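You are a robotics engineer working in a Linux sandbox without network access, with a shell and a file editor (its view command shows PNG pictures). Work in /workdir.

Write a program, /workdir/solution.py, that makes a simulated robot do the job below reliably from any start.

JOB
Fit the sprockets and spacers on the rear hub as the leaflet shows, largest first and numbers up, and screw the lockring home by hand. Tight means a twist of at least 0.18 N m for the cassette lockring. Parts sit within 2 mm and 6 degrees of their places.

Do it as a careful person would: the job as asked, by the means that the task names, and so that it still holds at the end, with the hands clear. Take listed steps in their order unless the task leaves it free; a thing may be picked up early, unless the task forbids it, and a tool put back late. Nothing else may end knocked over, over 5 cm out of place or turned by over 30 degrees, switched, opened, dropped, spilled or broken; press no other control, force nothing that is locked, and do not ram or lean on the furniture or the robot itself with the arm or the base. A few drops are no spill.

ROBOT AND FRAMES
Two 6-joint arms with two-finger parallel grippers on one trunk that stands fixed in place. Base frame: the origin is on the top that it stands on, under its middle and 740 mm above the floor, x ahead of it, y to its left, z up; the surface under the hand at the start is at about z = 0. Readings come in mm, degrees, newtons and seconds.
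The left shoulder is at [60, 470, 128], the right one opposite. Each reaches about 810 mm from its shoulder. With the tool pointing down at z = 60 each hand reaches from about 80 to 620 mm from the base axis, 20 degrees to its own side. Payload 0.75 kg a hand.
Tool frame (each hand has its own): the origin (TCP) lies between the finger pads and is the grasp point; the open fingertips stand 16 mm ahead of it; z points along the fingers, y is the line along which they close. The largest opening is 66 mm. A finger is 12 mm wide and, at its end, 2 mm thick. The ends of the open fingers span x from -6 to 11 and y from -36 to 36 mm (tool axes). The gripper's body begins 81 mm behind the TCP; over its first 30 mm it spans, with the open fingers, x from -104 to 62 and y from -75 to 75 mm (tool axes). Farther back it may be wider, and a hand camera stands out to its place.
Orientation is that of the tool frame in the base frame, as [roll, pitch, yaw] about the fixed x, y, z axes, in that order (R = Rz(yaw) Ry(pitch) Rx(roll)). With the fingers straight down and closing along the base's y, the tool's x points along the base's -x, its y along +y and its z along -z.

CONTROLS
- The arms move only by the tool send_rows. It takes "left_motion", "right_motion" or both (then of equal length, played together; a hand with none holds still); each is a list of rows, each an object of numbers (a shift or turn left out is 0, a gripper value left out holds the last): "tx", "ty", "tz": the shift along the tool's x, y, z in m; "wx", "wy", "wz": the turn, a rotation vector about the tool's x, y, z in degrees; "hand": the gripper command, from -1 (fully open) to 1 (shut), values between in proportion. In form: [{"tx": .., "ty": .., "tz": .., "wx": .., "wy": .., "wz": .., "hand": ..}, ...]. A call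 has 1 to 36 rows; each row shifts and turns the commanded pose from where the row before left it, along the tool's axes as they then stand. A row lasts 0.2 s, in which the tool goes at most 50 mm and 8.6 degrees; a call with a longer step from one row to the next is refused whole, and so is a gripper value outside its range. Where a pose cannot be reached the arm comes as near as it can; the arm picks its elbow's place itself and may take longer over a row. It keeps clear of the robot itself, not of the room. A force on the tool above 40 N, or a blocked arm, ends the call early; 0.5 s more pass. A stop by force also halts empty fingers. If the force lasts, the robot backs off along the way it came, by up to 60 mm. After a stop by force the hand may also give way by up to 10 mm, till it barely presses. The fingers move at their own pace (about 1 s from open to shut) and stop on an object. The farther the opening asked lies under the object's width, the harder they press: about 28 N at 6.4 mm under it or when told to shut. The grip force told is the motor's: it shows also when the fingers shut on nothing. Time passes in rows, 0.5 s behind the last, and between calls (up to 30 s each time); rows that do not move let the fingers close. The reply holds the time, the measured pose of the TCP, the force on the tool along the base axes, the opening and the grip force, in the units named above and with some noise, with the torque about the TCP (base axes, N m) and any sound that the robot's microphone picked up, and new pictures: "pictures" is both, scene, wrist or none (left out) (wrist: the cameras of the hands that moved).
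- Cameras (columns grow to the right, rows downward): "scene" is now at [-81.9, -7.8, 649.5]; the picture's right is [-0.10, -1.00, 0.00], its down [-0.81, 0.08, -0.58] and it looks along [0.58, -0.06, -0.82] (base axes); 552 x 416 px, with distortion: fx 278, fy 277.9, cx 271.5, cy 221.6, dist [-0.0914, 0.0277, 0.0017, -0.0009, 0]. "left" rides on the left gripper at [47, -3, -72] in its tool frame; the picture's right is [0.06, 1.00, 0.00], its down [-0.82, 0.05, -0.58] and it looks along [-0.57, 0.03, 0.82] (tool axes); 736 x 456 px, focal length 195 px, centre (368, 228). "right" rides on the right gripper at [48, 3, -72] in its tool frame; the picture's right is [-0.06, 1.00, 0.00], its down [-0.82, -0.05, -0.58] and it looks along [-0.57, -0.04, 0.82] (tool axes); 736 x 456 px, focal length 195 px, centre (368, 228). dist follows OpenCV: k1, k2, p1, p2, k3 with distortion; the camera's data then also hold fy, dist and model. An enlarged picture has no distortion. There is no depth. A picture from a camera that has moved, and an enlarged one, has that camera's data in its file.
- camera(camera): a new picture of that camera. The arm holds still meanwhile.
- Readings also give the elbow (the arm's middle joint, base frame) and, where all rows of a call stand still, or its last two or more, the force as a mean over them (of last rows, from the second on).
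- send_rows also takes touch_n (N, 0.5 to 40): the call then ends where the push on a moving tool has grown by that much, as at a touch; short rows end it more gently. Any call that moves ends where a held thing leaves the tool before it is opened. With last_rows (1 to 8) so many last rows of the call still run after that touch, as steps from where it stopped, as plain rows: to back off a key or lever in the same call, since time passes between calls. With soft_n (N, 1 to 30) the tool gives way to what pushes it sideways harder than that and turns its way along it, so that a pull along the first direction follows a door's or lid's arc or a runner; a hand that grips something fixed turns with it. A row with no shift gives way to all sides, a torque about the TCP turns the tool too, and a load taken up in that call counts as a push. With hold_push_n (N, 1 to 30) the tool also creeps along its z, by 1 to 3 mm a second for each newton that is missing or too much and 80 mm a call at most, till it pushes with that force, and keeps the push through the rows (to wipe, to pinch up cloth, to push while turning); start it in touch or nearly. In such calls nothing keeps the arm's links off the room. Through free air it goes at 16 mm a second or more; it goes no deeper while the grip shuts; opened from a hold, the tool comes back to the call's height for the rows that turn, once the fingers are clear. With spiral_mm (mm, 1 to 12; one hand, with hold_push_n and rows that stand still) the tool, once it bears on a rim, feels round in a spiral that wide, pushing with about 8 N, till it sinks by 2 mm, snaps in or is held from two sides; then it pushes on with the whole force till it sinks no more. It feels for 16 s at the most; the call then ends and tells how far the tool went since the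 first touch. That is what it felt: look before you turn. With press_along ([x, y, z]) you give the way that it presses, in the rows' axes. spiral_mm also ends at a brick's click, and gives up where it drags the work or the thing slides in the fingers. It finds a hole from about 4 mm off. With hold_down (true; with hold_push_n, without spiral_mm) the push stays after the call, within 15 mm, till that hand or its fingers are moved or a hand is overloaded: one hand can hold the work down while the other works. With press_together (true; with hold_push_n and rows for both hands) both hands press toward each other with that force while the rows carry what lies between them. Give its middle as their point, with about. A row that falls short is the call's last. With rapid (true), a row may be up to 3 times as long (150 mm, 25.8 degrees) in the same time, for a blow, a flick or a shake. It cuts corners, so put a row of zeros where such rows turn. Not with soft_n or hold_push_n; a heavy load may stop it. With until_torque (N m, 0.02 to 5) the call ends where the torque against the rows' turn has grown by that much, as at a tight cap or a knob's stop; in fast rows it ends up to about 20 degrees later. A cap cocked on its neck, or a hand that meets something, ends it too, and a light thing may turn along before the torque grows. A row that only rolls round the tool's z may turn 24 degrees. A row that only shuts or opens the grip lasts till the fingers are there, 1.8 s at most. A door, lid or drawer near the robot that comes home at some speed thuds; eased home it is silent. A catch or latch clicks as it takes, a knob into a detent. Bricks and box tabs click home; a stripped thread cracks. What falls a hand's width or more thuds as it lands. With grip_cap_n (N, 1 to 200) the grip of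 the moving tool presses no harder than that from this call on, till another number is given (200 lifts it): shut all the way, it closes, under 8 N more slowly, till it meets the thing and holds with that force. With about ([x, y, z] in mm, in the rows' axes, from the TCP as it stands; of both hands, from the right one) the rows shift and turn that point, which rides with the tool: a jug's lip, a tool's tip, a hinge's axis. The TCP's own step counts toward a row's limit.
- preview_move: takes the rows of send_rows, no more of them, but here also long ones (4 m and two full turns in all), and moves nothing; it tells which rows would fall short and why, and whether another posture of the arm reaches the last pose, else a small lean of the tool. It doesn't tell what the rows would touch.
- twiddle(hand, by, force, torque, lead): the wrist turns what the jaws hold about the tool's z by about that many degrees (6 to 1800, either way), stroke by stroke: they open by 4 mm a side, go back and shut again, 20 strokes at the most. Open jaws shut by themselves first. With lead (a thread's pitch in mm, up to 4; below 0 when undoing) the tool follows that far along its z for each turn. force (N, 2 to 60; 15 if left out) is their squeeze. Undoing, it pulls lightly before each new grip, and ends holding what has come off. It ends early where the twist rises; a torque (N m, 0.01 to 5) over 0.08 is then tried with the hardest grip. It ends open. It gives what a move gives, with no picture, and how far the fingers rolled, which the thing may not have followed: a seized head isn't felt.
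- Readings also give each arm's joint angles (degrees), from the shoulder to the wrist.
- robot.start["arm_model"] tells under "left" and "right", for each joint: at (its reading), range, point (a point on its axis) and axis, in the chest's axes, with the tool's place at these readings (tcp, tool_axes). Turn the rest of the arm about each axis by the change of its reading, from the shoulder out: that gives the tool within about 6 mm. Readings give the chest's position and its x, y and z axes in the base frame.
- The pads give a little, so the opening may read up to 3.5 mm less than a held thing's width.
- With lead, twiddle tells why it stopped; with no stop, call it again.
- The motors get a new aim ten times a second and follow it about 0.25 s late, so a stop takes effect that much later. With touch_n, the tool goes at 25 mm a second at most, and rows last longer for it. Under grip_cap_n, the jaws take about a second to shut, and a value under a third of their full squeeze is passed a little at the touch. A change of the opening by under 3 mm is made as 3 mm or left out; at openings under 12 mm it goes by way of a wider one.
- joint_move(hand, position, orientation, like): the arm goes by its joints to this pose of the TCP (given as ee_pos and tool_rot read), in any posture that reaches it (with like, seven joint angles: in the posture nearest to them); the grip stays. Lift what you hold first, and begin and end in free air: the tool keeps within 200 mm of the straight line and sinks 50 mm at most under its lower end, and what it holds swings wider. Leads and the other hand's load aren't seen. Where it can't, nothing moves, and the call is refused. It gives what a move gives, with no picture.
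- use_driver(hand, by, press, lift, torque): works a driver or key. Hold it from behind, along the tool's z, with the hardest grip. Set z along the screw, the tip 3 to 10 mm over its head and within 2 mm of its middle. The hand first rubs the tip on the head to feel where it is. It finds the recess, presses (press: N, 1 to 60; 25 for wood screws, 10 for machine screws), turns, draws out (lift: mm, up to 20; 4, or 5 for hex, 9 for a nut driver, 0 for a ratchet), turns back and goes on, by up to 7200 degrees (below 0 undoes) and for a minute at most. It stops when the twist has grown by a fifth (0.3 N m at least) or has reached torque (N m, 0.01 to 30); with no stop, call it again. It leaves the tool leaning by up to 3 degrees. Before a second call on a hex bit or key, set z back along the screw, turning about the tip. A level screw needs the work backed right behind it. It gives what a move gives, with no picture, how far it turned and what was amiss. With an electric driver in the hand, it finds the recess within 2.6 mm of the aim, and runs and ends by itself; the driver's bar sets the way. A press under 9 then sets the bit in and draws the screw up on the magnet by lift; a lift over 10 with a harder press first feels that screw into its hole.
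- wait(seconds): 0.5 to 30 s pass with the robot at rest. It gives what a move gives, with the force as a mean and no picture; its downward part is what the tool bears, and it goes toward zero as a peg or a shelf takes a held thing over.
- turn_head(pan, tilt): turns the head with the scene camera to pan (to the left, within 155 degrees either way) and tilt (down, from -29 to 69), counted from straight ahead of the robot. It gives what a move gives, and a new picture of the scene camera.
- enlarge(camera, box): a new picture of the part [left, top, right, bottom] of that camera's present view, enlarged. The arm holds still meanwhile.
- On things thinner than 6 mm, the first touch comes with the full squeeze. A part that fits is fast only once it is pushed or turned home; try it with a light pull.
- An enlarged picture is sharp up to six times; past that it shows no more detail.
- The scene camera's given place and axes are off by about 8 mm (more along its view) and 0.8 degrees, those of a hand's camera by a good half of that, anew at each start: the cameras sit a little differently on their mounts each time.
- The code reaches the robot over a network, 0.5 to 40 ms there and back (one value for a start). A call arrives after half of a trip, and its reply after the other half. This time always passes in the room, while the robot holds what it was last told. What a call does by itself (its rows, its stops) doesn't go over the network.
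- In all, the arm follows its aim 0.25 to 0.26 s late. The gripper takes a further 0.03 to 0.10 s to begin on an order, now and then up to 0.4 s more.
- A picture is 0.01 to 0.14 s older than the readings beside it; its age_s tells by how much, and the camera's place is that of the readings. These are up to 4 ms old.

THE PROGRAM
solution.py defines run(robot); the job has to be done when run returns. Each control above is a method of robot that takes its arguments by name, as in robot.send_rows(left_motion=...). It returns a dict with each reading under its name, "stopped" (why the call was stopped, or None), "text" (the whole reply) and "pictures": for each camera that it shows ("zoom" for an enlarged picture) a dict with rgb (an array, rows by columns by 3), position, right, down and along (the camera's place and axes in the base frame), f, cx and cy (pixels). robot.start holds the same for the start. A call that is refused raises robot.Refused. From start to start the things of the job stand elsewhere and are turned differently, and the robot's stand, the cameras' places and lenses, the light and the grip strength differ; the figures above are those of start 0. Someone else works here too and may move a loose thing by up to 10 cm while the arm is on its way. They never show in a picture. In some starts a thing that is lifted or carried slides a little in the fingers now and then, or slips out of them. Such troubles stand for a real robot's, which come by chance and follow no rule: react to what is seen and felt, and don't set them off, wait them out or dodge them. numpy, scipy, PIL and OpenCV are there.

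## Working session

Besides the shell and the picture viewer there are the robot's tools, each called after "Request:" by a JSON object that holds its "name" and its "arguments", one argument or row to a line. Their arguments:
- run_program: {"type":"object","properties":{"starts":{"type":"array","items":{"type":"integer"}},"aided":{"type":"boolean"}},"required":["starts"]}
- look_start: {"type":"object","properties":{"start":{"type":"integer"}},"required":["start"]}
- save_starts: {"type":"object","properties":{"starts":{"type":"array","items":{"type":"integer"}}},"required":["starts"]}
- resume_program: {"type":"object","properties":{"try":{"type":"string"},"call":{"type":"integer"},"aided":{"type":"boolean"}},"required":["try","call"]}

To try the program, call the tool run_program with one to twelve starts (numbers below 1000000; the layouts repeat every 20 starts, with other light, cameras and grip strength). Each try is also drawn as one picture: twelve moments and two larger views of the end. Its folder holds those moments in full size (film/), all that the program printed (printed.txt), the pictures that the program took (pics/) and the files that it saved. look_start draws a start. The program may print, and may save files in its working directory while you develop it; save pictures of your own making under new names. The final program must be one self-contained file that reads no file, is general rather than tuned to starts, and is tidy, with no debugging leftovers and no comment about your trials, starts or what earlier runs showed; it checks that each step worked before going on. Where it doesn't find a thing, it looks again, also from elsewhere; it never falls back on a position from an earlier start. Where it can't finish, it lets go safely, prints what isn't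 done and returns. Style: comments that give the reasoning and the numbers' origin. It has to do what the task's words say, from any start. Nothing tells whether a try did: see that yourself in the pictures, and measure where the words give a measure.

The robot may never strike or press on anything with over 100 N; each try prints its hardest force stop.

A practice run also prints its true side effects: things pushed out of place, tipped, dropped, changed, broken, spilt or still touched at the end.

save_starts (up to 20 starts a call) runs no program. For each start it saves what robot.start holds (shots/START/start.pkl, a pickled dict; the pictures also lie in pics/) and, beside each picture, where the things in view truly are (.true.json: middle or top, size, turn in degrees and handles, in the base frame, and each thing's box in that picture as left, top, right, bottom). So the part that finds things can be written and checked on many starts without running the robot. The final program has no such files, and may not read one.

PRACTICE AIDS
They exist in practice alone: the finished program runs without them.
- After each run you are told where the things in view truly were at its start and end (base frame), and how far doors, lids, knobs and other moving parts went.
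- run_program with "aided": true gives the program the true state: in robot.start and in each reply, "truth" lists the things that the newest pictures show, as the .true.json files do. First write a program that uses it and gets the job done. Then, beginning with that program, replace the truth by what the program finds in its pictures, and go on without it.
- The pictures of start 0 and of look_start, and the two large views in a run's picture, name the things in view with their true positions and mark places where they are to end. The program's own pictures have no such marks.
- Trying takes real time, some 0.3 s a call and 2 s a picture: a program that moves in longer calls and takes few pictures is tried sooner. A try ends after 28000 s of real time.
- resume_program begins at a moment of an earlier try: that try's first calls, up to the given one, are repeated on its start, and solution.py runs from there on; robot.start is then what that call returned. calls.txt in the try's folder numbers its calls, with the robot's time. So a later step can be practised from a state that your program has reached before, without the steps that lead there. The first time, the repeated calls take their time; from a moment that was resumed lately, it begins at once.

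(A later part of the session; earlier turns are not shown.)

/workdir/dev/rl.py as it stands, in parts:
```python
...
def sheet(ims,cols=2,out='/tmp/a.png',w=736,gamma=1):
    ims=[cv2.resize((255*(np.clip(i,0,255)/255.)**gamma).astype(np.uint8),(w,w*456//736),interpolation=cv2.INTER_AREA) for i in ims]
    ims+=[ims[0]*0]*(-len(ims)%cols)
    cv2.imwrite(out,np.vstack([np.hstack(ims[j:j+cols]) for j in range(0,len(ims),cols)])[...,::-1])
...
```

```bash
cd /workdir && cat src/c_arm.py
```

```text
# ---------------------------------------------------------------------------
# The arms
# ---------------------------------------------------------------------------

class Trouble(Exception):
    """A step did not work out."""


def hand_axes(heading, lean, camera_ahead):
    """Tool axes with the fingers leaning by `lean` from straight down toward `heading`.

    They close across the heading.  The camera is on the side that they lean
    toward (it then looks nearly straight down), or on the other.
    """
    down = np.diag([1.0, -1.0, -1.0]) if camera_ahead else np.diag([-1.0, 1.0, -1.0])
    return turn(UP * heading) @ turn([0, -lean, 0]) @ down


def camera_pose(picture):
    return pose(picture["position"], nearest_rotation([picture[k] for k in ("right", "down", "along")]))


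class Arm:
    """One arm: its joints as they read, where the hand then truly is, and its moves.

    The true hand is found by a calibration of 19 numbers: the zero of each
    joint, how three joints bend under the hand's weight, the camera's seat, and
    the place and turn of the base against the board.
    """

    JOINTS = [0, 1, 3, 4, 5, 6]  # the third reading belongs to no joint
    DOUBT = np.r_[np.array([1, 1, 1, 3, 3, 4]) * DEG, [1e-5, 1e-5, 4e-5], spread(6, 0.5), [20, 20, 1.5, 0.06]]
    # Friction leaves each moving joint this far behind its command (measured).
    LAG = np.array([0.12, 0.6, 0.28, 0.1, 0.1, 0.06]) * DEG

    def __init__(self, robot, side):
        self.robot, self.side = robot, side
        start = robot.start
        model = start["arm_model"][side]
        chest = pose(start["chest position"], nearest_rotation(start["chest axes"]))
        self.q0 = np.array(model["at"])[self.JOINTS] * DEG
        self.limits = np.array(model["range"])[self.JOINTS] * DEG
        self.pivots = apply(chest, np.array(model["point"])[self.JOINTS])
        self.axes = np.array(model["axis"])[self.JOINTS] @ chest[:3, :3].T
        self.axes /= np.linalg.norm(self.axes, axis=1, keepdims=True)
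        self.tool0 = chest @ pose(model["tcp"], nearest_rotation(model["tool_axes"]))
        self.board = np.eye(4)
        self.calibration = np.zeros(len(self.DOUBT))
        self.board_fits, self.finger_fits = [], []
        self.take(start)
        self.mount = inverse(self.chain(self.q)[0]) @ camera_pose(start["pictures"][side])
        self.aim = self.q.copy()  # the command, as far as it is known

    # Kinematics

    def chain(self, q):
        """The tool's pose in the base frame, and its Jacobian."""
        T, axes, pivots = np.eye(4), [], []
        for axis, pivot, angle in zip(self.axes, self.pivots, q - self.q0):
            axes.append(T[:3, :3] @ axis)
            pivots.append(apply(T, pivot))
            R = turn(axis * angle)
            T = T @ pose(pivot - R @ pivot, R)
        T = T @ self.tool0
        return T, np.vstack([np.cross(axes, T[:3, 3] - pivots).T, np.transpose(axes)])

    def tool(self, q=None, calibration=None):
        """The true pose of the tool in the frame of the board."""
        q = self.q if q is None else q
        c = self.calibration if calibration is None else calibration
        bend = np.zeros(6)
        bend[[1, 2, 4]] = c[6:9] * self.chain(q)[1][2, [1, 2, 4]]
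        return inverse(self.board @ flat_pose(*c[15:])) @ self.chain(q + c[:6] + bend)[0]

    def seat(self, calibration=None):
        """The true pose of the camera in the tool's frame."""
        return nudged(self.mount, (self.calibration if calibration is None else calibration)[9:15])

    def solve(self, goal, q, true=True):
        """Joint readings near q that put the tool at `goal`, or None."""
        lever = np.array([1, 1, 1, 200, 200, 200])
        to_base = self.board[:3, :3] if true else np.eye(3)
        for _ in range(50):
            T, jacobian = self.chain(q + true * self.calibration[:6])
            T = self.tool(q) if true else T
            miss = lever * np.r_[to_base @ (goal[:3, 3] - T[:3, 3]),
                                 to_base @ turn_vector(goal[:3, :3] @ T[:3, :3].T)]
            if np.linalg.norm(miss) < 0.005:
                return q
            jacobian = jacobian * lever[:, None]
            step = np.linalg.solve(jacobian.T @ jacobian + np.eye(6), jacobian.T @ miss)
            q = q + step * min(1.0, 0.3 / np.abs(step).max())
        return None

    def room(self, q):
        """How far the joints are from a limit, a stretched elbow or a straight wrist."""
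        if q is None:
            return -np.inf
        return min(np.min(q - self.limits[:, 0]) - 2 * DEG, np.min(self.limits[:, 1] - q) - 2 * DEG,
                   q[2] - 24 * DEG, 158 * DEG - q[2], q[4] - 14 * DEG)

    def posture(self, goal):
        """The elbow-up posture for a pose, or None if there is none."""
        for roll in (0.0, 2.0, -2.0):
            q = self.solve(goal, np.r_[self.q0[0], 0.0, 80 * DEG, 0.0, 80 * DEG, roll])
            if q is not None:
                q[5] = wrapped(q[5])
                return q if self.room(q) > 0 else None
        return None

    def calibrate(self):
        """Fit the calibration to all that the camera has seen of the board and the fingers."""
        def misses(c):
            rows = [c / self.DOUBT]
            for q, camera, root in self.board_fits:
                rows.append(root @ twist_between(np.eye(4), self.tool(q, c) @ self.seat(c) @ inverse(camera)))
            for seat, root in self.finger_fits:
                rows.append(root @ twist_between(np.eye(4), self.seat(c) @ inverse(seat)))
            return np.concatenate(rows)
        result = least_squares(misses, self.calibration, x_scale=self.DOUBT, max_nfev=12)
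        self.calibration = result.x
        return result.fun[len(self.DOUBT):].reshape(-1, 6)

    # Readings and pictures

    def take(self, reply):
        side = self.side
        axes = Rotation.from_euler("xyz", reply[side + "_tool_rot"], degrees=True).as_matrix()
        q = np.array(reply[side + "_joint angles"])[self.JOINTS] * DEG
        exact = self.solve(pose(reply[side + "_ee_pos"], axes), q, true=False)
        self.q = q if exact is None else exact  # the pose is told more finely than the joints
        self.opening = reply[side + "_opening"]
        self.force = np.array(reply[side + "_force"])
        self.reply = reply

    def view(self, picture):
        q = self.solve(camera_pose(picture) @ inverse(self.mount), self.q, true=False)
        self.q = self.q if q is None else q
        return View(picture, self.tool() @ self.seat())

    def look(self):
        return self.view(self.robot.camera(camera=self.side)["pictures"][self.side])

    def look_at(self, point, radius):
        """An enlarged picture of a ball round a point."""
        lens = self.robot.start["pictures"][self.side]
        size = np.array(lens["rgb"].shape[1::-1])
        x, y, z = apply(inverse(self.tool() @ self.seat()), point)
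        if z < 20:
            raise Trouble("the %s camera faces away from what it should see" % self.side)
        centre = np.array([lens["cx"], lens["cy"]]) + lens["f"] * np.array([x, y]) / z
        # Past six times an enlargement shows no more.
        half = size / 2 * np.clip(2 * radius * lens["f"] * np.linalg.norm([x, y, z]) / z ** 2 / size[1], 1 / 6, 1)
        centre = np.clip(centre, half, size - half)
        box = [int(round(v)) for v in np.r_[centre - half, centre + half]]
        return self.view(self.robot.enlarge(camera=self.side, box=box)["pictures"]["zoom"])

    # Moves

    def send(self, aims, hand=None, rest=2, **options):
        """Command these joint values, a row each, and rest.  Returns why it stopped, or None."""
        rows, before = [], self.chain(self.aim)[0]
        for self.aim in aims:
            after = self.chain(self.aim)[0]
            step = twist_between(before, after) / [1000, 1000, 1000, DEG, DEG, DEG]
            rows.append(dict(zip(("tx", "ty", "tz", "wx", "wy", "wz"), map(float, step))))
            before = after
        rows += [{} for _ in range(rest)]
        if hand is not None:
            rows[0]["hand"] = float(hand)
        for first in range(0, len(rows), 36):
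            self.take(self.robot.send_rows(**{self.side + "_motion": rows[first:first + 36]}, **options))
            if self.reply["stopped"]:
                self.aim = self.q.copy()
                return self.reply["stopped"]
        if np.linalg.norm(twist_between(before, self.chain(self.q)[0])[:3]) > 35:
            self.aim = self.q.copy()
            return "it fell short"
        return None

    def follow(self, path, **options):
        """Take the joints through a path, leading each by its lag."""
        start, aims = self.q, []
        lead = np.clip(self.aim - self.q, -self.LAG, self.LAG)
        for before, q in zip([start] + path, path):
            lead = np.clip(lead + 4 * (q - before), -self.LAG, self.LAG)
            aims.append(q + lead)
        stopped = self.send(aims, **options)
        if stopped:
            raise Trouble("the %s arm was stopped: %s" % (self.side, stopped))
        return lead

    def line(self, goal, speed, q=None):
        """The joint path of a straight move, easing in and out; `speed` in mm a row."""
        q = self.q if q is None else q
        start = self.tool(q)
        twist = twist_between(start, goal)
        length = max(np.linalg.norm(twist[:3]), np.linalg.norm(twist[3:]) * 300)
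        count = max(1, int(np.ceil(1.6 * length / speed)))
        path = []
        for t in np.arange(1, count + 1) / count:
            q = self.solve(nudged(start, twist * t * t * (3 - 2 * t)), q)
            if self.room(q) < -1 * DEG:
                raise Trouble("the %s arm cannot reach that far" % self.side)
            path.append(q)
        return path

    def swing(self, goal, speed=40.0):
        """The path straight through joint space to the joint values `goal`."""
        steps = [self.q + (goal - self.q) * t for t in np.linspace(0, 1, 11)]
        poses = [self.chain(q)[0] for q in steps]
        twists = np.array([twist_between(a, b) for a, b in zip(poses, poses[1:])])
        length = 10 * max(np.linalg.norm(twists[:, :3], axis=1).max(), np.linalg.norm(twists[:, 3:], axis=1).max() * 300)
        count = max(1, int(np.ceil(1.6 * length / speed)))
        return [self.q + (goal - self.q) * t * t * (3 - 2 * t) for t in np.arange(1, count + 1) / count]

    def go(self, path, **options):
        """A move through free air, which also tells how the command lies against the readings."""
        lead = self.follow(path, **options)
        self.aim = self.aim + 0.7 * (self.q + lead - self.aim)

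    def move(self, goal, speed=30.0, **options):
        self.go(self.line(goal, speed), **options)

    def grip(self, opening, **options):
        """Ask for an opening in mm; the fingers take a second from open to shut."""
        hand = np.clip(1 - opening / 33.0, -1, 1)
        return self.send([], hand=hand, rest=4 + int(abs(opening - self.opening) / 13), **options)
```

```bash
cd /workdir && cat src/d_models.py src/e_cal.py && cat dev/log.py dev/rl.py dev/x1.py
```

```text
# ---------------------------------------------------------------------------
# The work board and the parts, measured in enlarged pictures.  The board's frame
# has its origin under the board's middle, on the table, with x away from the robot.
# ---------------------------------------------------------------------------

BOARD_TOP = 30.0
BOARD_HALF = (130.0, 270.0)
PEG_TOP = 52.0
RIB_TOP = 48.0  # the parts rest on ribs round the pegs
PEGS = [(-80, 89), (-80, 157), (-80, 225), (60, -215), (-65, -115), (55, -110), (-65, -210)]
HUB_PLACE = (30.0, 0.0)
HUB_TOP = 153.0
SPLINE_PITCH = 40 * DEG

BOARD = [polygon(rectangle(*BOARD_HALF), BOARD_TOP, 6, 5, tint=blueness),
         merged([circle(13.9, PEG_TOP, 20, peg, tint=woodiness) for peg in PEGS])]


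def teeth(count, z, wall):
    """A sprocket's outline, for a 12.7 mm chain, with a gap toward -y."""
    tip = 6.35 / np.sin(np.pi / count) + 1.7

    def outline(u):
        depth = np.interp(np.abs(u - np.round(u)), [0, .06, .12, .18, .25, .32, .38, .44, .5],
                          [5.16, 4.97, 4.57, 3.62, 2.18, 0.93, 0.05, 0, 0])
        return np.c_[polar(tip - depth, (u / count - 0.25) * 2 * np.pi), z + 0 * u]
    u = np.add.outer(np.arange(count), [-.45, -.3, -.2, -.09, 0, .09, .2, .3, .45]).ravel()
    return Edges(outline(u), outline(u + 0.015) - outline(u - 0.015), wall=wall)


def bore(z, wall):
    """The splined bore: nine notches, one toward -y."""
    points, along = [], []
    for notch in np.arange(9) * SPLINE_PITCH - np.pi / 2:
        for radius, degrees in ((17.44, -5), (17.44, 0), (17.44, 5), (16.25, 15), (16.25, 20), (16.25, 25)):
            points.append(polar(radius, notch + degrees * DEG))
            along.append(polar(1, notch + (degrees - 90) * DEG))
        for side in (-1, 1):
            points.append(polar(16.9, notch + side * 10.1 * DEG))
            along.append(polar(side, notch + side * 10.1 * DEG))
    flat = np.zeros(len(points))
    return Edges(np.c_[points, flat + z], np.c_[along, flat], wall=wall)


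# The hub, with its origin in the middle of its top: the nut in the recess, the rim, the spoke holes.
NUT = polygon(polar(7.61, (np.arange(6) * 60 - 90) * DEG), -2.7, 1.2, 0.8, tint=brightness)
RIM = circle(14.13, 0, 60, hole=True)
SPOKE_HOLES = merged([circle(1.27, -39.6, 6, polar(25.03, k * np.pi / 8), tint=brightness) for k in range(16)])

SHAPES = {
    'cluster': [teeth(28, 2.2, 2.2), teeth(21, 12.2, 0), bore(12.2, 0)],
    '17': [teeth(17, 2, 2), bore(2, 0)], '15': [teeth(15, 2, 2), bore(2, 0)], '13': [teeth(13, 2, 2), bore(2, 0)],
    '11': [teeth(11, 5, 2), bore(5, 0)],
    'spacer': [circle(20.85, 2.8, 72, tint=redness, wall=2.8), circle(17.6, 2.8, 72, hole=True, tint=redness, wall=2.8)],
    'lock': [circle(19.06, 14, 60), circle(10.41, 14, 48, hole=True)],
}


def find_board(picture, distortion):
    """The board's pose in the base frame, to about 15 mm, from the head's camera; or None."""
    cell = 4.0
    x, y = np.meshgrid(np.arange(-100, 800, cell), np.arange(-600, 600, cell), indexing="ij")
    seen = apply(inverse(camera_pose(picture)), np.dstack([x, y, BOARD_TOP + 0 * x]))
    flat = seen[..., :2] / np.maximum(seen[..., 2:], 1.0)
    square = np.minimum(np.sum(flat ** 2, -1, keepdims=True), 2.0)
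    view = View(picture, np.eye(4))
    pixels = view.centre + view.focal * flat * (1 + distortion[0] * square + distortion[1] * square ** 2)
    rgb = view.colour(pixels)
    lit = view.shows(pixels) & (rgb.mean(-1) > 35)  # the black arms tell nothing either way
    blue = np.where(lit, np.where(blueness(rgb) > 0.3, 1.0, -1.0), 0.0).astype(np.float32)
    best = (0.0, None)
    u, v = np.meshgrid(*[np.arange(-85, 86) * cell] * 2, indexing="ij")
    for yaw in np.arange(-30, 31, 2) * DEG:
        beyond = np.maximum(np.abs(u * np.cos(yaw) + v * np.sin(yaw)) - BOARD_HALF[0],
                            np.abs(v * np.cos(yaw) - u * np.sin(yaw)) - BOARD_HALF[1])
        band = (-np.sign(beyond) * (np.abs(beyond) < 24)).astype(np.float32)
        merit = cv2.filter2D(blue, -1, band, borderType=cv2.BORDER_CONSTANT) / np.abs(band).sum()
        at = np.unravel_index(merit.argmax(), merit.shape)
        if merit[at] > best[0]:
            best = (merit[at], flat_pose(x[at], y[at], 0, yaw))
    return best


def sight_board(arm, view, coarse):
    """Add what a wide picture shows of the board to the arm's calibration."""
    starts = [np.eye(4)]
    if coarse:
        steps = np.arange(-coarse, coarse + 0.1, 2) * DEG
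        poses = np.array([view.camera @ pose((0, 0, z), turn((a, b, c))) @ inverse(view.camera)
                          for z in (-12, 0, 12) for a in steps for b in steps for c in steps])
        starts = poses[np.argsort(-view.score(SPARSE_BOARD, poses, 4.0))[:4]]
    fits = [Fit([(view, BOARD)], np.eye(4), spread(40, 10), (10, 6, 3, 1, 1), start) for start in starts]
    return max(fits, key=lambda fit: fit.found)


SPARSE_BOARD = [Edges(e.points[::3], e.along[::3], e.tint) for e in BOARD]


def root_of(weight):
    values, vectors = np.linalg.eigh(weight)
    return np.sqrt(np.maximum(values, 0))[:, None] * vectors.T


TIP = 16.0  # the fingertips stand this far ahead of the tool's origin


def tips_at(place, axes):
    """The tool pose that puts the point between the fingertips at `place`."""
    return pose(np.asarray(place, float) - TIP * axes[:, 2], axes)


def azimuth(arm, place):
    x, y = np.asarray(place[:2]) - apply(inverse(arm.board), arm.pivots[0])[:2]
    return np.arctan2(y, x)


def park(arm, **options):
    sign = 1 if arm.side == "left" else -1
    goal = inverse(arm.board) @ pose((230, 380 * sign, 260), hand_axes(-0.6 * sign, 0.2, False))
    arm.go(arm.swing(arm.posture(goal)), **options)


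STATIONS = [(-70, 120, 230, 10, 0, False), (-90, 170, 140, 60, -15, False), (-60, 110, 200, -60, 5, False),
            (-50, 40, 200, 0, 25, False), (-20, 40, 200, 30, 30, True), (-40, 170, 130, 40, 20, True),
            (20, 170, 140, 70, 0, True)]


def calibrate(arm):
    sign = 1 if arm.side == "left" else -1
    for x, y, z, heading, lean, ahead in STATIONS:
        place = (x, y * sign, z)
        q = arm.posture(tips_at(place, hand_axes(azimuth(arm, place) + sign * heading * DEG, lean * DEG, ahead)))
        if q is None:
            print('no posture', place)
            continue
        arm.go(arm.swing(q))
        view = arm.look()
        fit = sight_board(arm, view, (8, 6, 4, 4, 2, 2, 2)[len(arm.board_fits)])
        arm.board_fits.append((arm.q, inverse(fit.pose) @ view.camera, root_of(fit.weight)))
        misses = arm.calibrate()
        d = twist_between(view.camera, inverse(fit.pose) @ view.camera)
        print(arm.side, fit.found, '%.2f' % fit.share, d[:3], d[3:] / DEG, np.linalg.norm(misses, axis=1))


import pickle, time, traceback
np.set_printoptions(precision=2, suppress=True, linewidth=170)
class Logged:
    def __init__(s, robot):
        s.r = robot; s.start = robot.start; s.Refused = robot.Refused; s.log = []; s.truth = {}; s.add('start', {}, robot.start); s.notes = []
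    def add(s, name, k, r):
        r = dict(r)
        for t in r.get('truth') or []: s.truth[t['name'] + ('' if 'spacer' not in t['name'] else str(sum(1 for u in r['truth'][:r['truth'].index(t)] if 'spacer' in u['name'])))] = t
        if r.get('pictures'): r['pictures'] = {c: dict(p, rgb=cv2.imencode('.png', np.ascontiguousarray(p['rgb']))[1]) for c, p in r['pictures'].items()}
        s.log.append((name, k, r))
    def __getattr__(s, name):
        def f(**k):
            r = getattr(s.r, name)(**k); s.add(name, k, r); return r
        return f
    def note(s, tag, **k): s.notes.append((len(s.log) - 1, tag, k))
    def save(s): pickle.dump((s.log, s.notes), open('log.pkl', 'wb'))
def run(robot):
    r = Logged(robot)
    try: experiment(r)
    except Exception: traceback.print_exc(); print(traceback.format_exc()[-1500:])
    finally: r.save()
import pickle,time,sys,glob
exec(''.join(open(f).read() for f in sorted(glob.glob('/workdir/src/[a-z]_*.py'))))
np.set_printoptions(precision=2,suppress=True,linewidth=190)
class Rb: pass
def load(run):
    L,N=pickle.load(open(glob.glob(f'/workdir/runs/{run}*/log.pkl')[0],'rb'))
    for nm,k,r in L:
        for c,p in (r.get('pictures') or {}).items(): p['rgb']=cv2.imdecode(p['rgb'],1)
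    rb=Rb();rb.start=L[0][2]
    return L,N,rb
def sheet(ims,cols=2,out='/tmp/a.png',w=736,gamma=1):
    ims=[cv2.resize((255*(np.clip(i,0,255)/255.)**gamma).astype(np.uint8),(w,w*456//736),interpolation=cv2.INTER_AREA) for i in ims]
    ims+=[ims[0]*0]*(-len(ims)%cols)
    cv2.imwrite(out,np.vstack([np.hstack(ims[j:j+cols]) for j in range(0,len(ims),cols)])[...,::-1])
def overlay(v,shape,T,img=None,col=(0,255,0)):
    img=v.rgb.astype(np.uint8).copy() if img is None else img
    for e in shape:
        px,n,ok=v.trace(e.outline(apply(inverse(T),v.camera[:3,3])),e.along,T)
        for u in px[ok]: cv2.circle(img,(int(round(u[0]*16)),int(round(u[1]*16))),14,col,-1,cv2.LINE_AA,4)
    return img
def experiment(robot):
    m, board = find_board(robot.start['pictures']['scene'], robot.start['pictures']['scene']['dist'])
    L, R = Arm(robot, 'left'), Arm(robot, 'right')
    for a in (L, R): a.board = board; park(a)
    for a in (L, R):
        calibrate(a); c = a.calibration
        print(c[:6] / DEG, c[6:9] * 1e5, c[9:12], c[12:15] / DEG, c[15:18], c[18] / DEG)
        robot.note('cal', side=a.side, c=c.copy(), board=board, mount=a.mount, fits=a.board_fits)
        s = 1 if a is L else -1
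        a.go(a.swing(a.posture(tips_at((-10, 165 * s, 110), hand_axes(azimuth(a, (30, 0)) + s * 25 * DEG, 25 * DEG, True)))))
        for o in (66, 50, 34, 20):
            a.grip(o); v = a.look_at(apply(a.tool(), (0, 0, 10)), 35); robot.note('fingers', side=a.side, o=a.opening, cam=v.camera, tool=a.tool())
        a.grip(66)
        park(a)
    for hd, o in ((0, 66), (-90, 66), (-90, 20), (-45, 40), (-135, 40)):
        L.grip(o)
        L.go(L.swing(L.posture(tips_at((-80, 70, 190), hand_axes(hd * DEG, 0, False)))))
        R.go(R.swing(R.posture(tips_at((-100, -90, 180), hand_axes(80 * DEG, 50 * DEG, False)))))
        v = R.look_at(apply(L.tool(), (0, 0, -10)), 35); robot.note('side', o=L.opening, cam=v.camera, tool=L.tool())
    park(R); park(L); L.grip(66)
```

```bash
cd /workdir && cat dev/dims.py dev/finger2.py; cat runs/011_start0/printed.txt | head -60; ls runs/011_start0 runs/011_start0/film
```

```text
exec(open('/workdir/dev/rl.py').read())
from scipy.sparse import lil_matrix
SETS=[]
for run in ('011_start0','011_start4'):
    L,N,rb=load(run)
    for i,t,c in N:
        if t!='cal': continue
        a=Arm(rb,c['side']);a.board=c['board'];a.calibration=c['c'].copy()
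        pics=[r['pictures'][a.side] for nm,k,r in L if nm=='camera' and k['camera']==a.side]
        SETS.append((a,[(f[0],p) for f,p in zip(c['fits'],pics)]))
def model(d):
    b=polygon(np.array([(-d[0],-d[2]),(d[1],-d[2]),(d[1],d[2]),(-d[0],d[2])]),30,1e9,5,tint=blueness)
    C=np.array([(-d[0],-d[2]),(d[1],-d[2]),(d[1],d[2]),(-d[0],d[2])]);P=[];A=[]
    for p,q,n in zip(C,np.roll(C,-1,0),(50,100,50,100)):
        for t in np.linspace(.02,.98,n):P.append([*(p+(q-p)*t),30]);A.append([*(q-p),0])
    f=polygon(rectangle(49,59)+[0,0],0,4,3);f.points=f.points*[d[3]/49,d[4]/59,0]+[30,0,d[5]];f.tint=lambda c:-blueness(c);f.wall=0
    return [Edges(P,np.array(A),blueness),f]
d=np.array([129.2,129.2,129.2+140,49.2,59.1,37.5,0.])
def fingers(v,T):
    for s in(-1,1): v.hide(apply(T,[(x,s*(33+y),z) for x,y,z in[(9,-1,17),(-3,-1,17),(9,2,17),(-3,2,17),(22,2,-35),(-24,2,-35),(22,22,-35),(-24,22,-35)]]))
    for s in(-1,1): v.hide(apply(T,[(x,s*y,z) for x in(-24,24) for y in(25,80) for z in(-35,-62)]))
for rnd,span in enumerate((4,2.5,2)):
    OBS=[]
    for a,views in SETS:
        o=[]
        for q,p in views:
            v=View(p,a.tool(q)@a.seat());fingers(v,a.tool(q));E=model(d);oo=[]
            v.hide([(30+x,y,z) for x in(-32,32) for y in(-32,32) for z in(40,150)])
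            for g,e in enumerate(E):
                idx=np.arange(len(e.points))
                if g==1: idx=idx[np.sum(np.cross(e.along,UP)*(v.camera[:3,3]-e.points),1)<0]
                if not len(idx):continue
                ee=Edges(e.points[idx],e.along[idx],e.tint);P,px,n,_=v.match(ee,np.eye(4),span)
                if len(P): oo.append((g,np.argmin(np.linalg.norm(P[:,None]-e.points,axis=2),1),px,n))
            o.append((q,v,oo))
        OBS.append(o)
    def res(x,j):
        a=SETS[j][0];c=x[7:];E=model(x[:7]);R=[]
        for q,v,oo in OBS[j]:
            T=inverse(a.tool(q,c)@a.seat(c))
            for g,idx,px,n in oo: R.append(np.sum((px-v.pixels(apply(T,E[g].points[idx])))*n,1)-x[6]*(1 if g==0 else -1))
        return np.concatenate(R)
    for it in range(4):
        n=7+19*len(SETS);H=np.zeros((n,n));b=np.zeros(n);H[:7,:7]=np.eye(7)*.1;rr=[]
        for j,(a,_) in enumerate(SETS):
            x=np.r_[d,a.calibration];st=np.r_[[.01]*7,a.DOUBT*.001];r=res(x,j);J=np.array([(res(x+np.eye(26)[k]*st[k],j)-r)/st[k] for k in range(26)]).T
            w=1/(1+(r/.5)**2)**2;ix=np.r_[:7,7+19*j:26+19*j];H[np.ix_(ix,ix)]+=J.T@(J*w[:,None])+np.diag(np.r_[[0]*7,a.DOUBT**-2]);b[ix]+=J.T@(w*r)+np.r_[[0]*7,a.calibration/a.DOUBT**2];rr.append(np.median(abs(r)))
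        dx=-np.linalg.solve(H,b);d+=dx[:7]
        for j,(a,_) in enumerate(SETS):a.calibration=a.calibration+dx[7+19*j:26+19*j]
    print(d,np.array(rr),np.sqrt(np.diag(np.linalg.inv(H)))[:7])
sd=np.sqrt(np.diag(np.linalg.inv(H)))[7:26];print('sd',sd[:6]/DEG,sd[6:9]*1e5,sd[9:12],sd[12:15]/DEG,sd[15:18])
for a,_ in SETS: c=a.calibration;print(c[:6] / DEG, c[6:9] * 1e5, c[9:12], c[12:15] / DEG, c[15:18], c[18] / DEG)
pickle.dump([a.calibration for a,_ in SETS],open('/tmp/cals.pkl','wb'))
exec(open('/workdir/dev/rl.py').read())
cals=pickle.load(open('/tmp/cals.pkl','rb'));D=[];SEAT=[];j=0
for run in ('011_start0','011_start4'):
    L,N,rb=load(run)
    for side in('left','right'):
        a=Arm(rb,side);a.calibration=cals[j];SEAT.append(a.seat())
        for i,t,k in N:
            if t=='fingers' and k['side']==side: D.append((j,L[i][2]['pictures']['zoom'],k['o']))
        j+=1
M0={('007_start3','left'):[1.62,1.22,-11.75,-.07,-.35,-.11],('007_start3','right'):[-0.12,4.34,1.46,.24,.06,-.02],('007_start9','left'):[2.85,-1.91,-2.4,.46,-.37,-.13],('007_start9','right'):[-2.06,-7.64,.81,-.33,-.35,-.1]}
for run in ('007_start3','007_start9'):
    L=pickle.load(open(f'/workdir/runs/{run}/log.pkl','rb'));rb=Rb();rb.start=L[0][2]
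    for side in('left','right'):
        a=Arm(rb,side);SEAT.append(nudged(a.mount,np.array(M0[run,side])*[1,1,1,DEG,DEG,DEG]))
        for nm,k,r in L:
            if nm=='enlarge' and 'item' not in k and k['camera']==side and r[side+'_opening']>10: D.append((j,r['pictures']['zoom'],r[side+'_opening']))
        j+=1
def shape(p,o):
    A,B,C,E,A2=np.r_[p[0],p[1],16],np.r_[p[2],0,16],np.r_[p[3:5],-15],np.r_[p[5:7],-15],np.r_[p[0],0,16];P=[];Tn=[]
    for a,b,t in ((C,A,np.linspace(0,.9,16)),(A2,B,np.linspace(.2,.8,8)),(B,E,np.linspace(.08,1,16))):
        for s in (-1,1):
            P+=[((a+(b-a)*u)+[0,o/2,0])*[1,s,1] for u in t];Tn+=[(b-a)*[1,s,1]*s]*len(t)
    return Edges(P,np.array(Tn,float),darkness)
p=np.array([8,1,-2,14,11,-13,3.]);m=np.zeros((8,6));V=[View(pic,np.eye(4)) for j,pic,o in D]
for span in (14,10,6,4,2,2):
    obs=[]
    for (j,pic,o),v in zip(D,V):
        v.camera=nudged(SEAT[j],m[j]);e=shape(p,o);P,px,n,_=v.match(e,np.eye(4),span);obs.append((np.argmin(np.linalg.norm(P[:,None]-e.points,axis=2),1),px,n))
    def res(x):
        mm=x[7:].reshape(8,6)
        return np.concatenate([np.sum((v.pixels(apply(inverse(nudged(SEAT[j],mm[j])),shape(x[:7],o).points[ix]))-px)*n,1)/(span*.2) for (j,pic,o),v,(ix,px,n) in zip(D,V,obs)])
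    for it in range(4):
        x=np.r_[p,m.ravel()];sd=np.r_[[10]*7,np.tile(spread((.4,.4,.6),(.1,.25,.3)),8)];r=res(x);J=np.array([(res(x+np.eye(55)[k]*sd[k]*.001)-r)/sd[k]*1000 for k in range(55)]).T
        w=1/(1+r**2)**2*.2;x=x-np.linalg.solve(J.T@(J*w[:,None])+np.diag(sd**-2),J.T@(w*r)+np.r_[[0]*7,x[7:]]/sd**2);p=x[:7];m=x[7:].reshape(8,6)
    print(span,p,np.median(abs(r))*span*.2,len(r)/len(D))
print(m/[1,1,1,DEG,DEG,DEG])
ims=[]
for k in(0,5,10,27): V[k].camera=nudged(SEAT[D[k][0]],m[D[k][0]]);ims.append(overlay(V[k],[shape(p,D[k][2])],np.eye(4)))
sheet(ims,gamma=.6,w=600)
left 226 0.57 [ 7.16 -0.18  9.21] [ 3.74 -1.84  2.52] [0.05]
left 175 0.55 [-0.88 -1.59  2.06] [-0.19 -0.78  0.26] [1.2  0.81]
left 198 0.62 [ 1.5  -2.61 -2.07] [-0.13 -0.18 -0.04] [2.65 1.59 1.34]
left 183 0.73 [ 2.99  1.19 -0.85] [ 0.34 -0.13 -0.29] [2.74 1.9  1.18 2.01]
left 291 0.72 [ 0.87 -1.38 -0.22] [-0.25  0.03 -0.2 ] [2.66 2.05 2.54 2.04 1.62]
left 118 0.56 [ 0.76  0.21 -0.18] [-0.08  0.01  0.08] [2.23 2.68 3.37 2.41 3.32 3.91]
left 221 0.58 [ 0.62 -2.34 -0.07] [-0.25 -0.16 -0.08] [2.71 2.52 4.18 2.6  3.72 3.98 3.32]
[-0.14  0.08 -0.06  0.39  3.54 -3.11] [0.42 1.46 0.23] [-2.46 -5.32 10.88] [ 0.24 -0.19 -0.05] [-9.78  3.27  1.57] 0.1868911821853094
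right 241 0.62 [ 7.06 -0.31  2.59] [-2.33 -5.37  3.09] [0.1]
right 226 0.74 [-0.99  1.63  0.99] [ 0.2  -0.92 -0.76] [0.46 0.35]
right 237 0.77 [-2.04 -2.61 -2.04] [0.08 0.32 0.21] [1.62 1.25 1.02]
right 164 0.66 [-0.94  0.98 -1.59] [0.53 0.1  0.24] [2.27 2.03 1.53 2.3 ]
right 288 0.72 [-1.    3.23  1.84] [ 0.31 -0.12 -0.04] [2.83 3.   4.52 2.93 1.65]
right 167 0.69 [-0.89  0.89 -1.25] [ 0.06  0.05 -0.17] [3.73 3.33 5.79 3.31 3.07 4.28]
right 239 0.63 [ 0.55 -1.52  0.39] [-0.14  0.19  0.12] [4.67 5.38 5.26 4.78 3.93 4.27 4.92]
[ 0.37 -0.05 -0.6  -3.34 -1.13  6.17] [-1.89  1.47  2.25] [-1.17 -0.46  2.96] [-0.09 -0.17  0.01] [13.58 -1.35  0.28] -0.7805780893595932
runs/011_start0:
calls.txt
film
film.png
log.pkl
pics
printed.txt
solution.py

runs/011_start0/film:
00_0s.png
01_15s.png
02_32s.png
03_43s.png
04_59s.png
05_74s.png
06_85s.png
07_96s.png
08_112s.png
09_130s.png
10_148s.png
11_161s.png
```

View /workdir/start0/pics/000_scene.png

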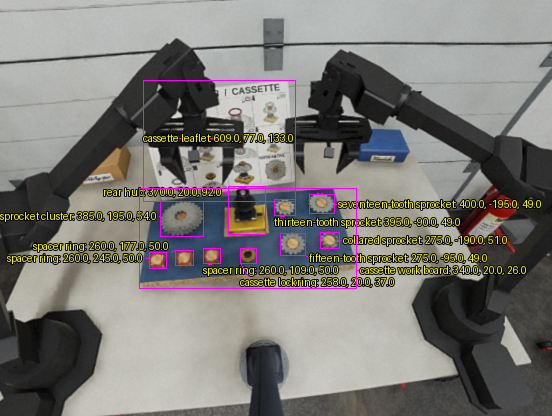

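```bash
cd /workdir && ls runs/007_start3/pics | head -80; ls runs/005_start0/pics runs/004_start0/pics runs/008_start3/pics | head -100; cat shots/0/pics/000_scene.true.json | head -c 2500
```

```text
000_left.json
000_left.png
000_right.json
000_right.png
000_scene.json
000_scene.png
003_scene.json
003_scene.png
005_left.json
005_left.png
006_zoom.json
006_zoom.png
007_zoom.json
007_zoom.png
008_zoom.json
008_zoom.png
010_left.json
010_left.png
011_zoom.json
011_zoom.png
012_zoom.json
012_zoom.png
013_zoom.json
013_zoom.png
016_left.json
016_left.png
017_zoom.json
017_zoom.png
018_zoom.json
018_zoom.png
019_zoom.json
019_zoom.png
021_left.json
021_left.png
022_zoom.json
022_zoom.png
023_zoom.json
023_zoom.png
024_zoom.json
024_zoom.png
025_zoom.json
025_zoom.png
026_zoom.json
026_zoom.png
028_left.json
028_left.png
029_zoom.json
029_zoom.png
030_zoom.json
030_zoom.png
031_zoom.json
031_zoom.png
034_left.json
034_left.png
035_zoom.json
035_zoom.png
036_zoom.json
036_zoom.png
037_zoom.json
037_zoom.png
038_zoom.json
038_zoom.png
040_left.json
040_left.png
041_zoom.json
041_zoom.png
042_zoom.json
042_zoom.png
043_zoom.json
043_zoom.png
044_zoom.json
044_zoom.png
046_left.json
046_left.png
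047_zoom.json
047_zoom.png
048_zoom.json
048_zoom.png
049_zoom.json
049_zoom.png
runs/004_start0/pics:
000_left.json
000_left.png
000_right.json
000_right.png
000_scene.json
000_scene.png
003_scene.json
003_scene.png
004_zoom.json
004_zoom.png
005_zoom.json
005_zoom.png
006_zoom.json
006_zoom.png
007_zoom.json
007_zoom.png
008_zoom.json
008_zoom.png
009_zoom.json
009_zoom.png
010_zoom.json
010_zoom.png
011_zoom.json
011_zoom.png
013_right.json
013_right.png
014_zoom.json
014_zoom.png
016_right.json
016_right.png
017_zoom.json
017_zoom.png
019_right.json
019_right.png
020_zoom.json
020_zoom.png
023_right.json
023_right.png
024_zoom.json
024_zoom.png
026_right.json
026_right.png
027_zoom.json
027_zoom.png
030_right.json
030_right.png
031_zoom.json
031_zoom.png
035_left.json
035_left.png
036_zoom.json
036_zoom.png
038_left.json
038_left.png
039_zoom.json
039_zoom.png

runs/005_start0/pics:
000_left.json
000_left.png
000_right.json
000_right.png
000_scene.json
000_scene.png
103_left.json
103_left.png
104_zoom.json
104_zoom.png
106_left.json
106_left.png
107_zoom.json
107_zoom.png
109_left.json
109_left.png
110_zoom.json
110_zoom.png
113_left.json
113_left.png
114_zoom.json
114_zoom.png
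116_left.json
116_left.png
117_zoom.json
117_zoom.png
120_left.json
120_left.png
121_zoom.json
121_zoom.png
123_left.json
123_left.png
124_zoom.json
124_zoom.png
129_scene.json
129_scene.png
130_zoom.json
130_zoom.png
133_scene.json
133_scene.png
134_zoom.json
{"time_s": 0.0, "things": [{"name": "sprocket cluster", "centre": [385.0, 195.0, 54.0], "size": [115.0, 115.0, 12.0], "yaw": -90.0, "tilt": 0, "foot_top_z": [48.0, 60.0], "box": [160, 201, 203, 236]}, {"name": "spacer ring", "centre": [260.0, 245.0, 50.0], "size": [42.0, 42.0, 3.0], "yaw": -90.0, "tilt": 0, "foot_top_z": [48.0, 51.0], "box": [149, 252, 166, 268]}, {"name": "seventeen-tooth sprocket", "centre": [400.0, -195.0, 49.0], "size": [71.0, 71.0, 2.0], "yaw": -90.0, "tilt": 0, "foot_top_z": [48.0, 50.0], "box": [309, 194, 334, 213]}, {"name": "spacer ring", "centre": [260.0, 177.0, 50.0], "size": [42.0, 42.0, 3.0], "yaw": -90.0, "tilt": 0, "foot_top_z": [48.0, 51.0], "box": [175, 250, 193, 265]}, {"name": "fifteen-tooth sprocket", "centre": [275.0, -95.0, 49.0], "size": [63.0, 63.0, 2.0], "yaw": -90.0, "tilt": 0, "foot_top_z": [48.0, 50.0], "box": [280, 233, 305, 255]}, {"name": "spacer ring", "centre": [260.0, 109.0, 50.0], "size": [42.0, 42.0, 3.0], "yaw": -90.0, "tilt": 0, "foot_top_z": [48.0, 51.0], "box": [203, 248, 220, 263]}, {"name": "thirteen-tooth sprocket", "centre": [395.0, -90.0, 49.0], "size": [55.0, 55.0, 2.0], "yaw": -90.0, "tilt": 0, "foot_top_z": [48.0, 50.0], "box": [274, 199, 295, 215]}, {"name": "collared sprocket", "centre": [275.0, -190.0, 51.0], "size": [47.0, 47.0, 5.0], "yaw": -90.0, "tilt": 0, "foot_top_z": [48.0, 53.0], "box": [320, 232, 339, 248]}, {"name": "cassette lockring", "centre": [258.0, 20.0, 37.0], "size": [39.0, 39.0, 14.0], "yaw": -90.0, "tilt": 0, "foot_top_z": [30.0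, 44.0], "box": [240, 248, 256, 263]}, {"name": "rear hub", "centre": [370.0, 20.0, 92.0], "size": [100.0, 80.0, 123.0], "yaw": -90.0, "tilt": 0, "foot_top_z": [30.0, 153.0], "box": [228, 186, 265, 234]}, {"name": "cassette work board", "centre": [340.0, 20.0, 26.0], "size": [540.0, 260.0, 52.0], "yaw": -90.0, "tilt": 0, "foot_top_z": [0.0, 52.0], "box": [139, 188, 356, 288]}, {"name": "cassette leaflet", "centre": [609.0, 77.0, 133.0], "size": [420.0, 193.0, 265.0], "yaw": -84.0, "tilt": 0, "foot_top_z": [0.0, 265.0], "box": [143, 80, 295, 201]}]}
```

```bash
cd /workdir && cat > /tmp/m.py <<'E'
exec(open('/workdir/dev/rl.py').read())
fs=sorted(glob.glob('/workdir/runs/007_start3/pics/*zoom.png'))
print(len(fs))
ims=[cv2.imread(f)[...,::-1] for f in fs[:48]]
sheet(ims,cols=6,w=300,gamma=.7)
E
python3 /tmp/m.py
```

```text
137
```

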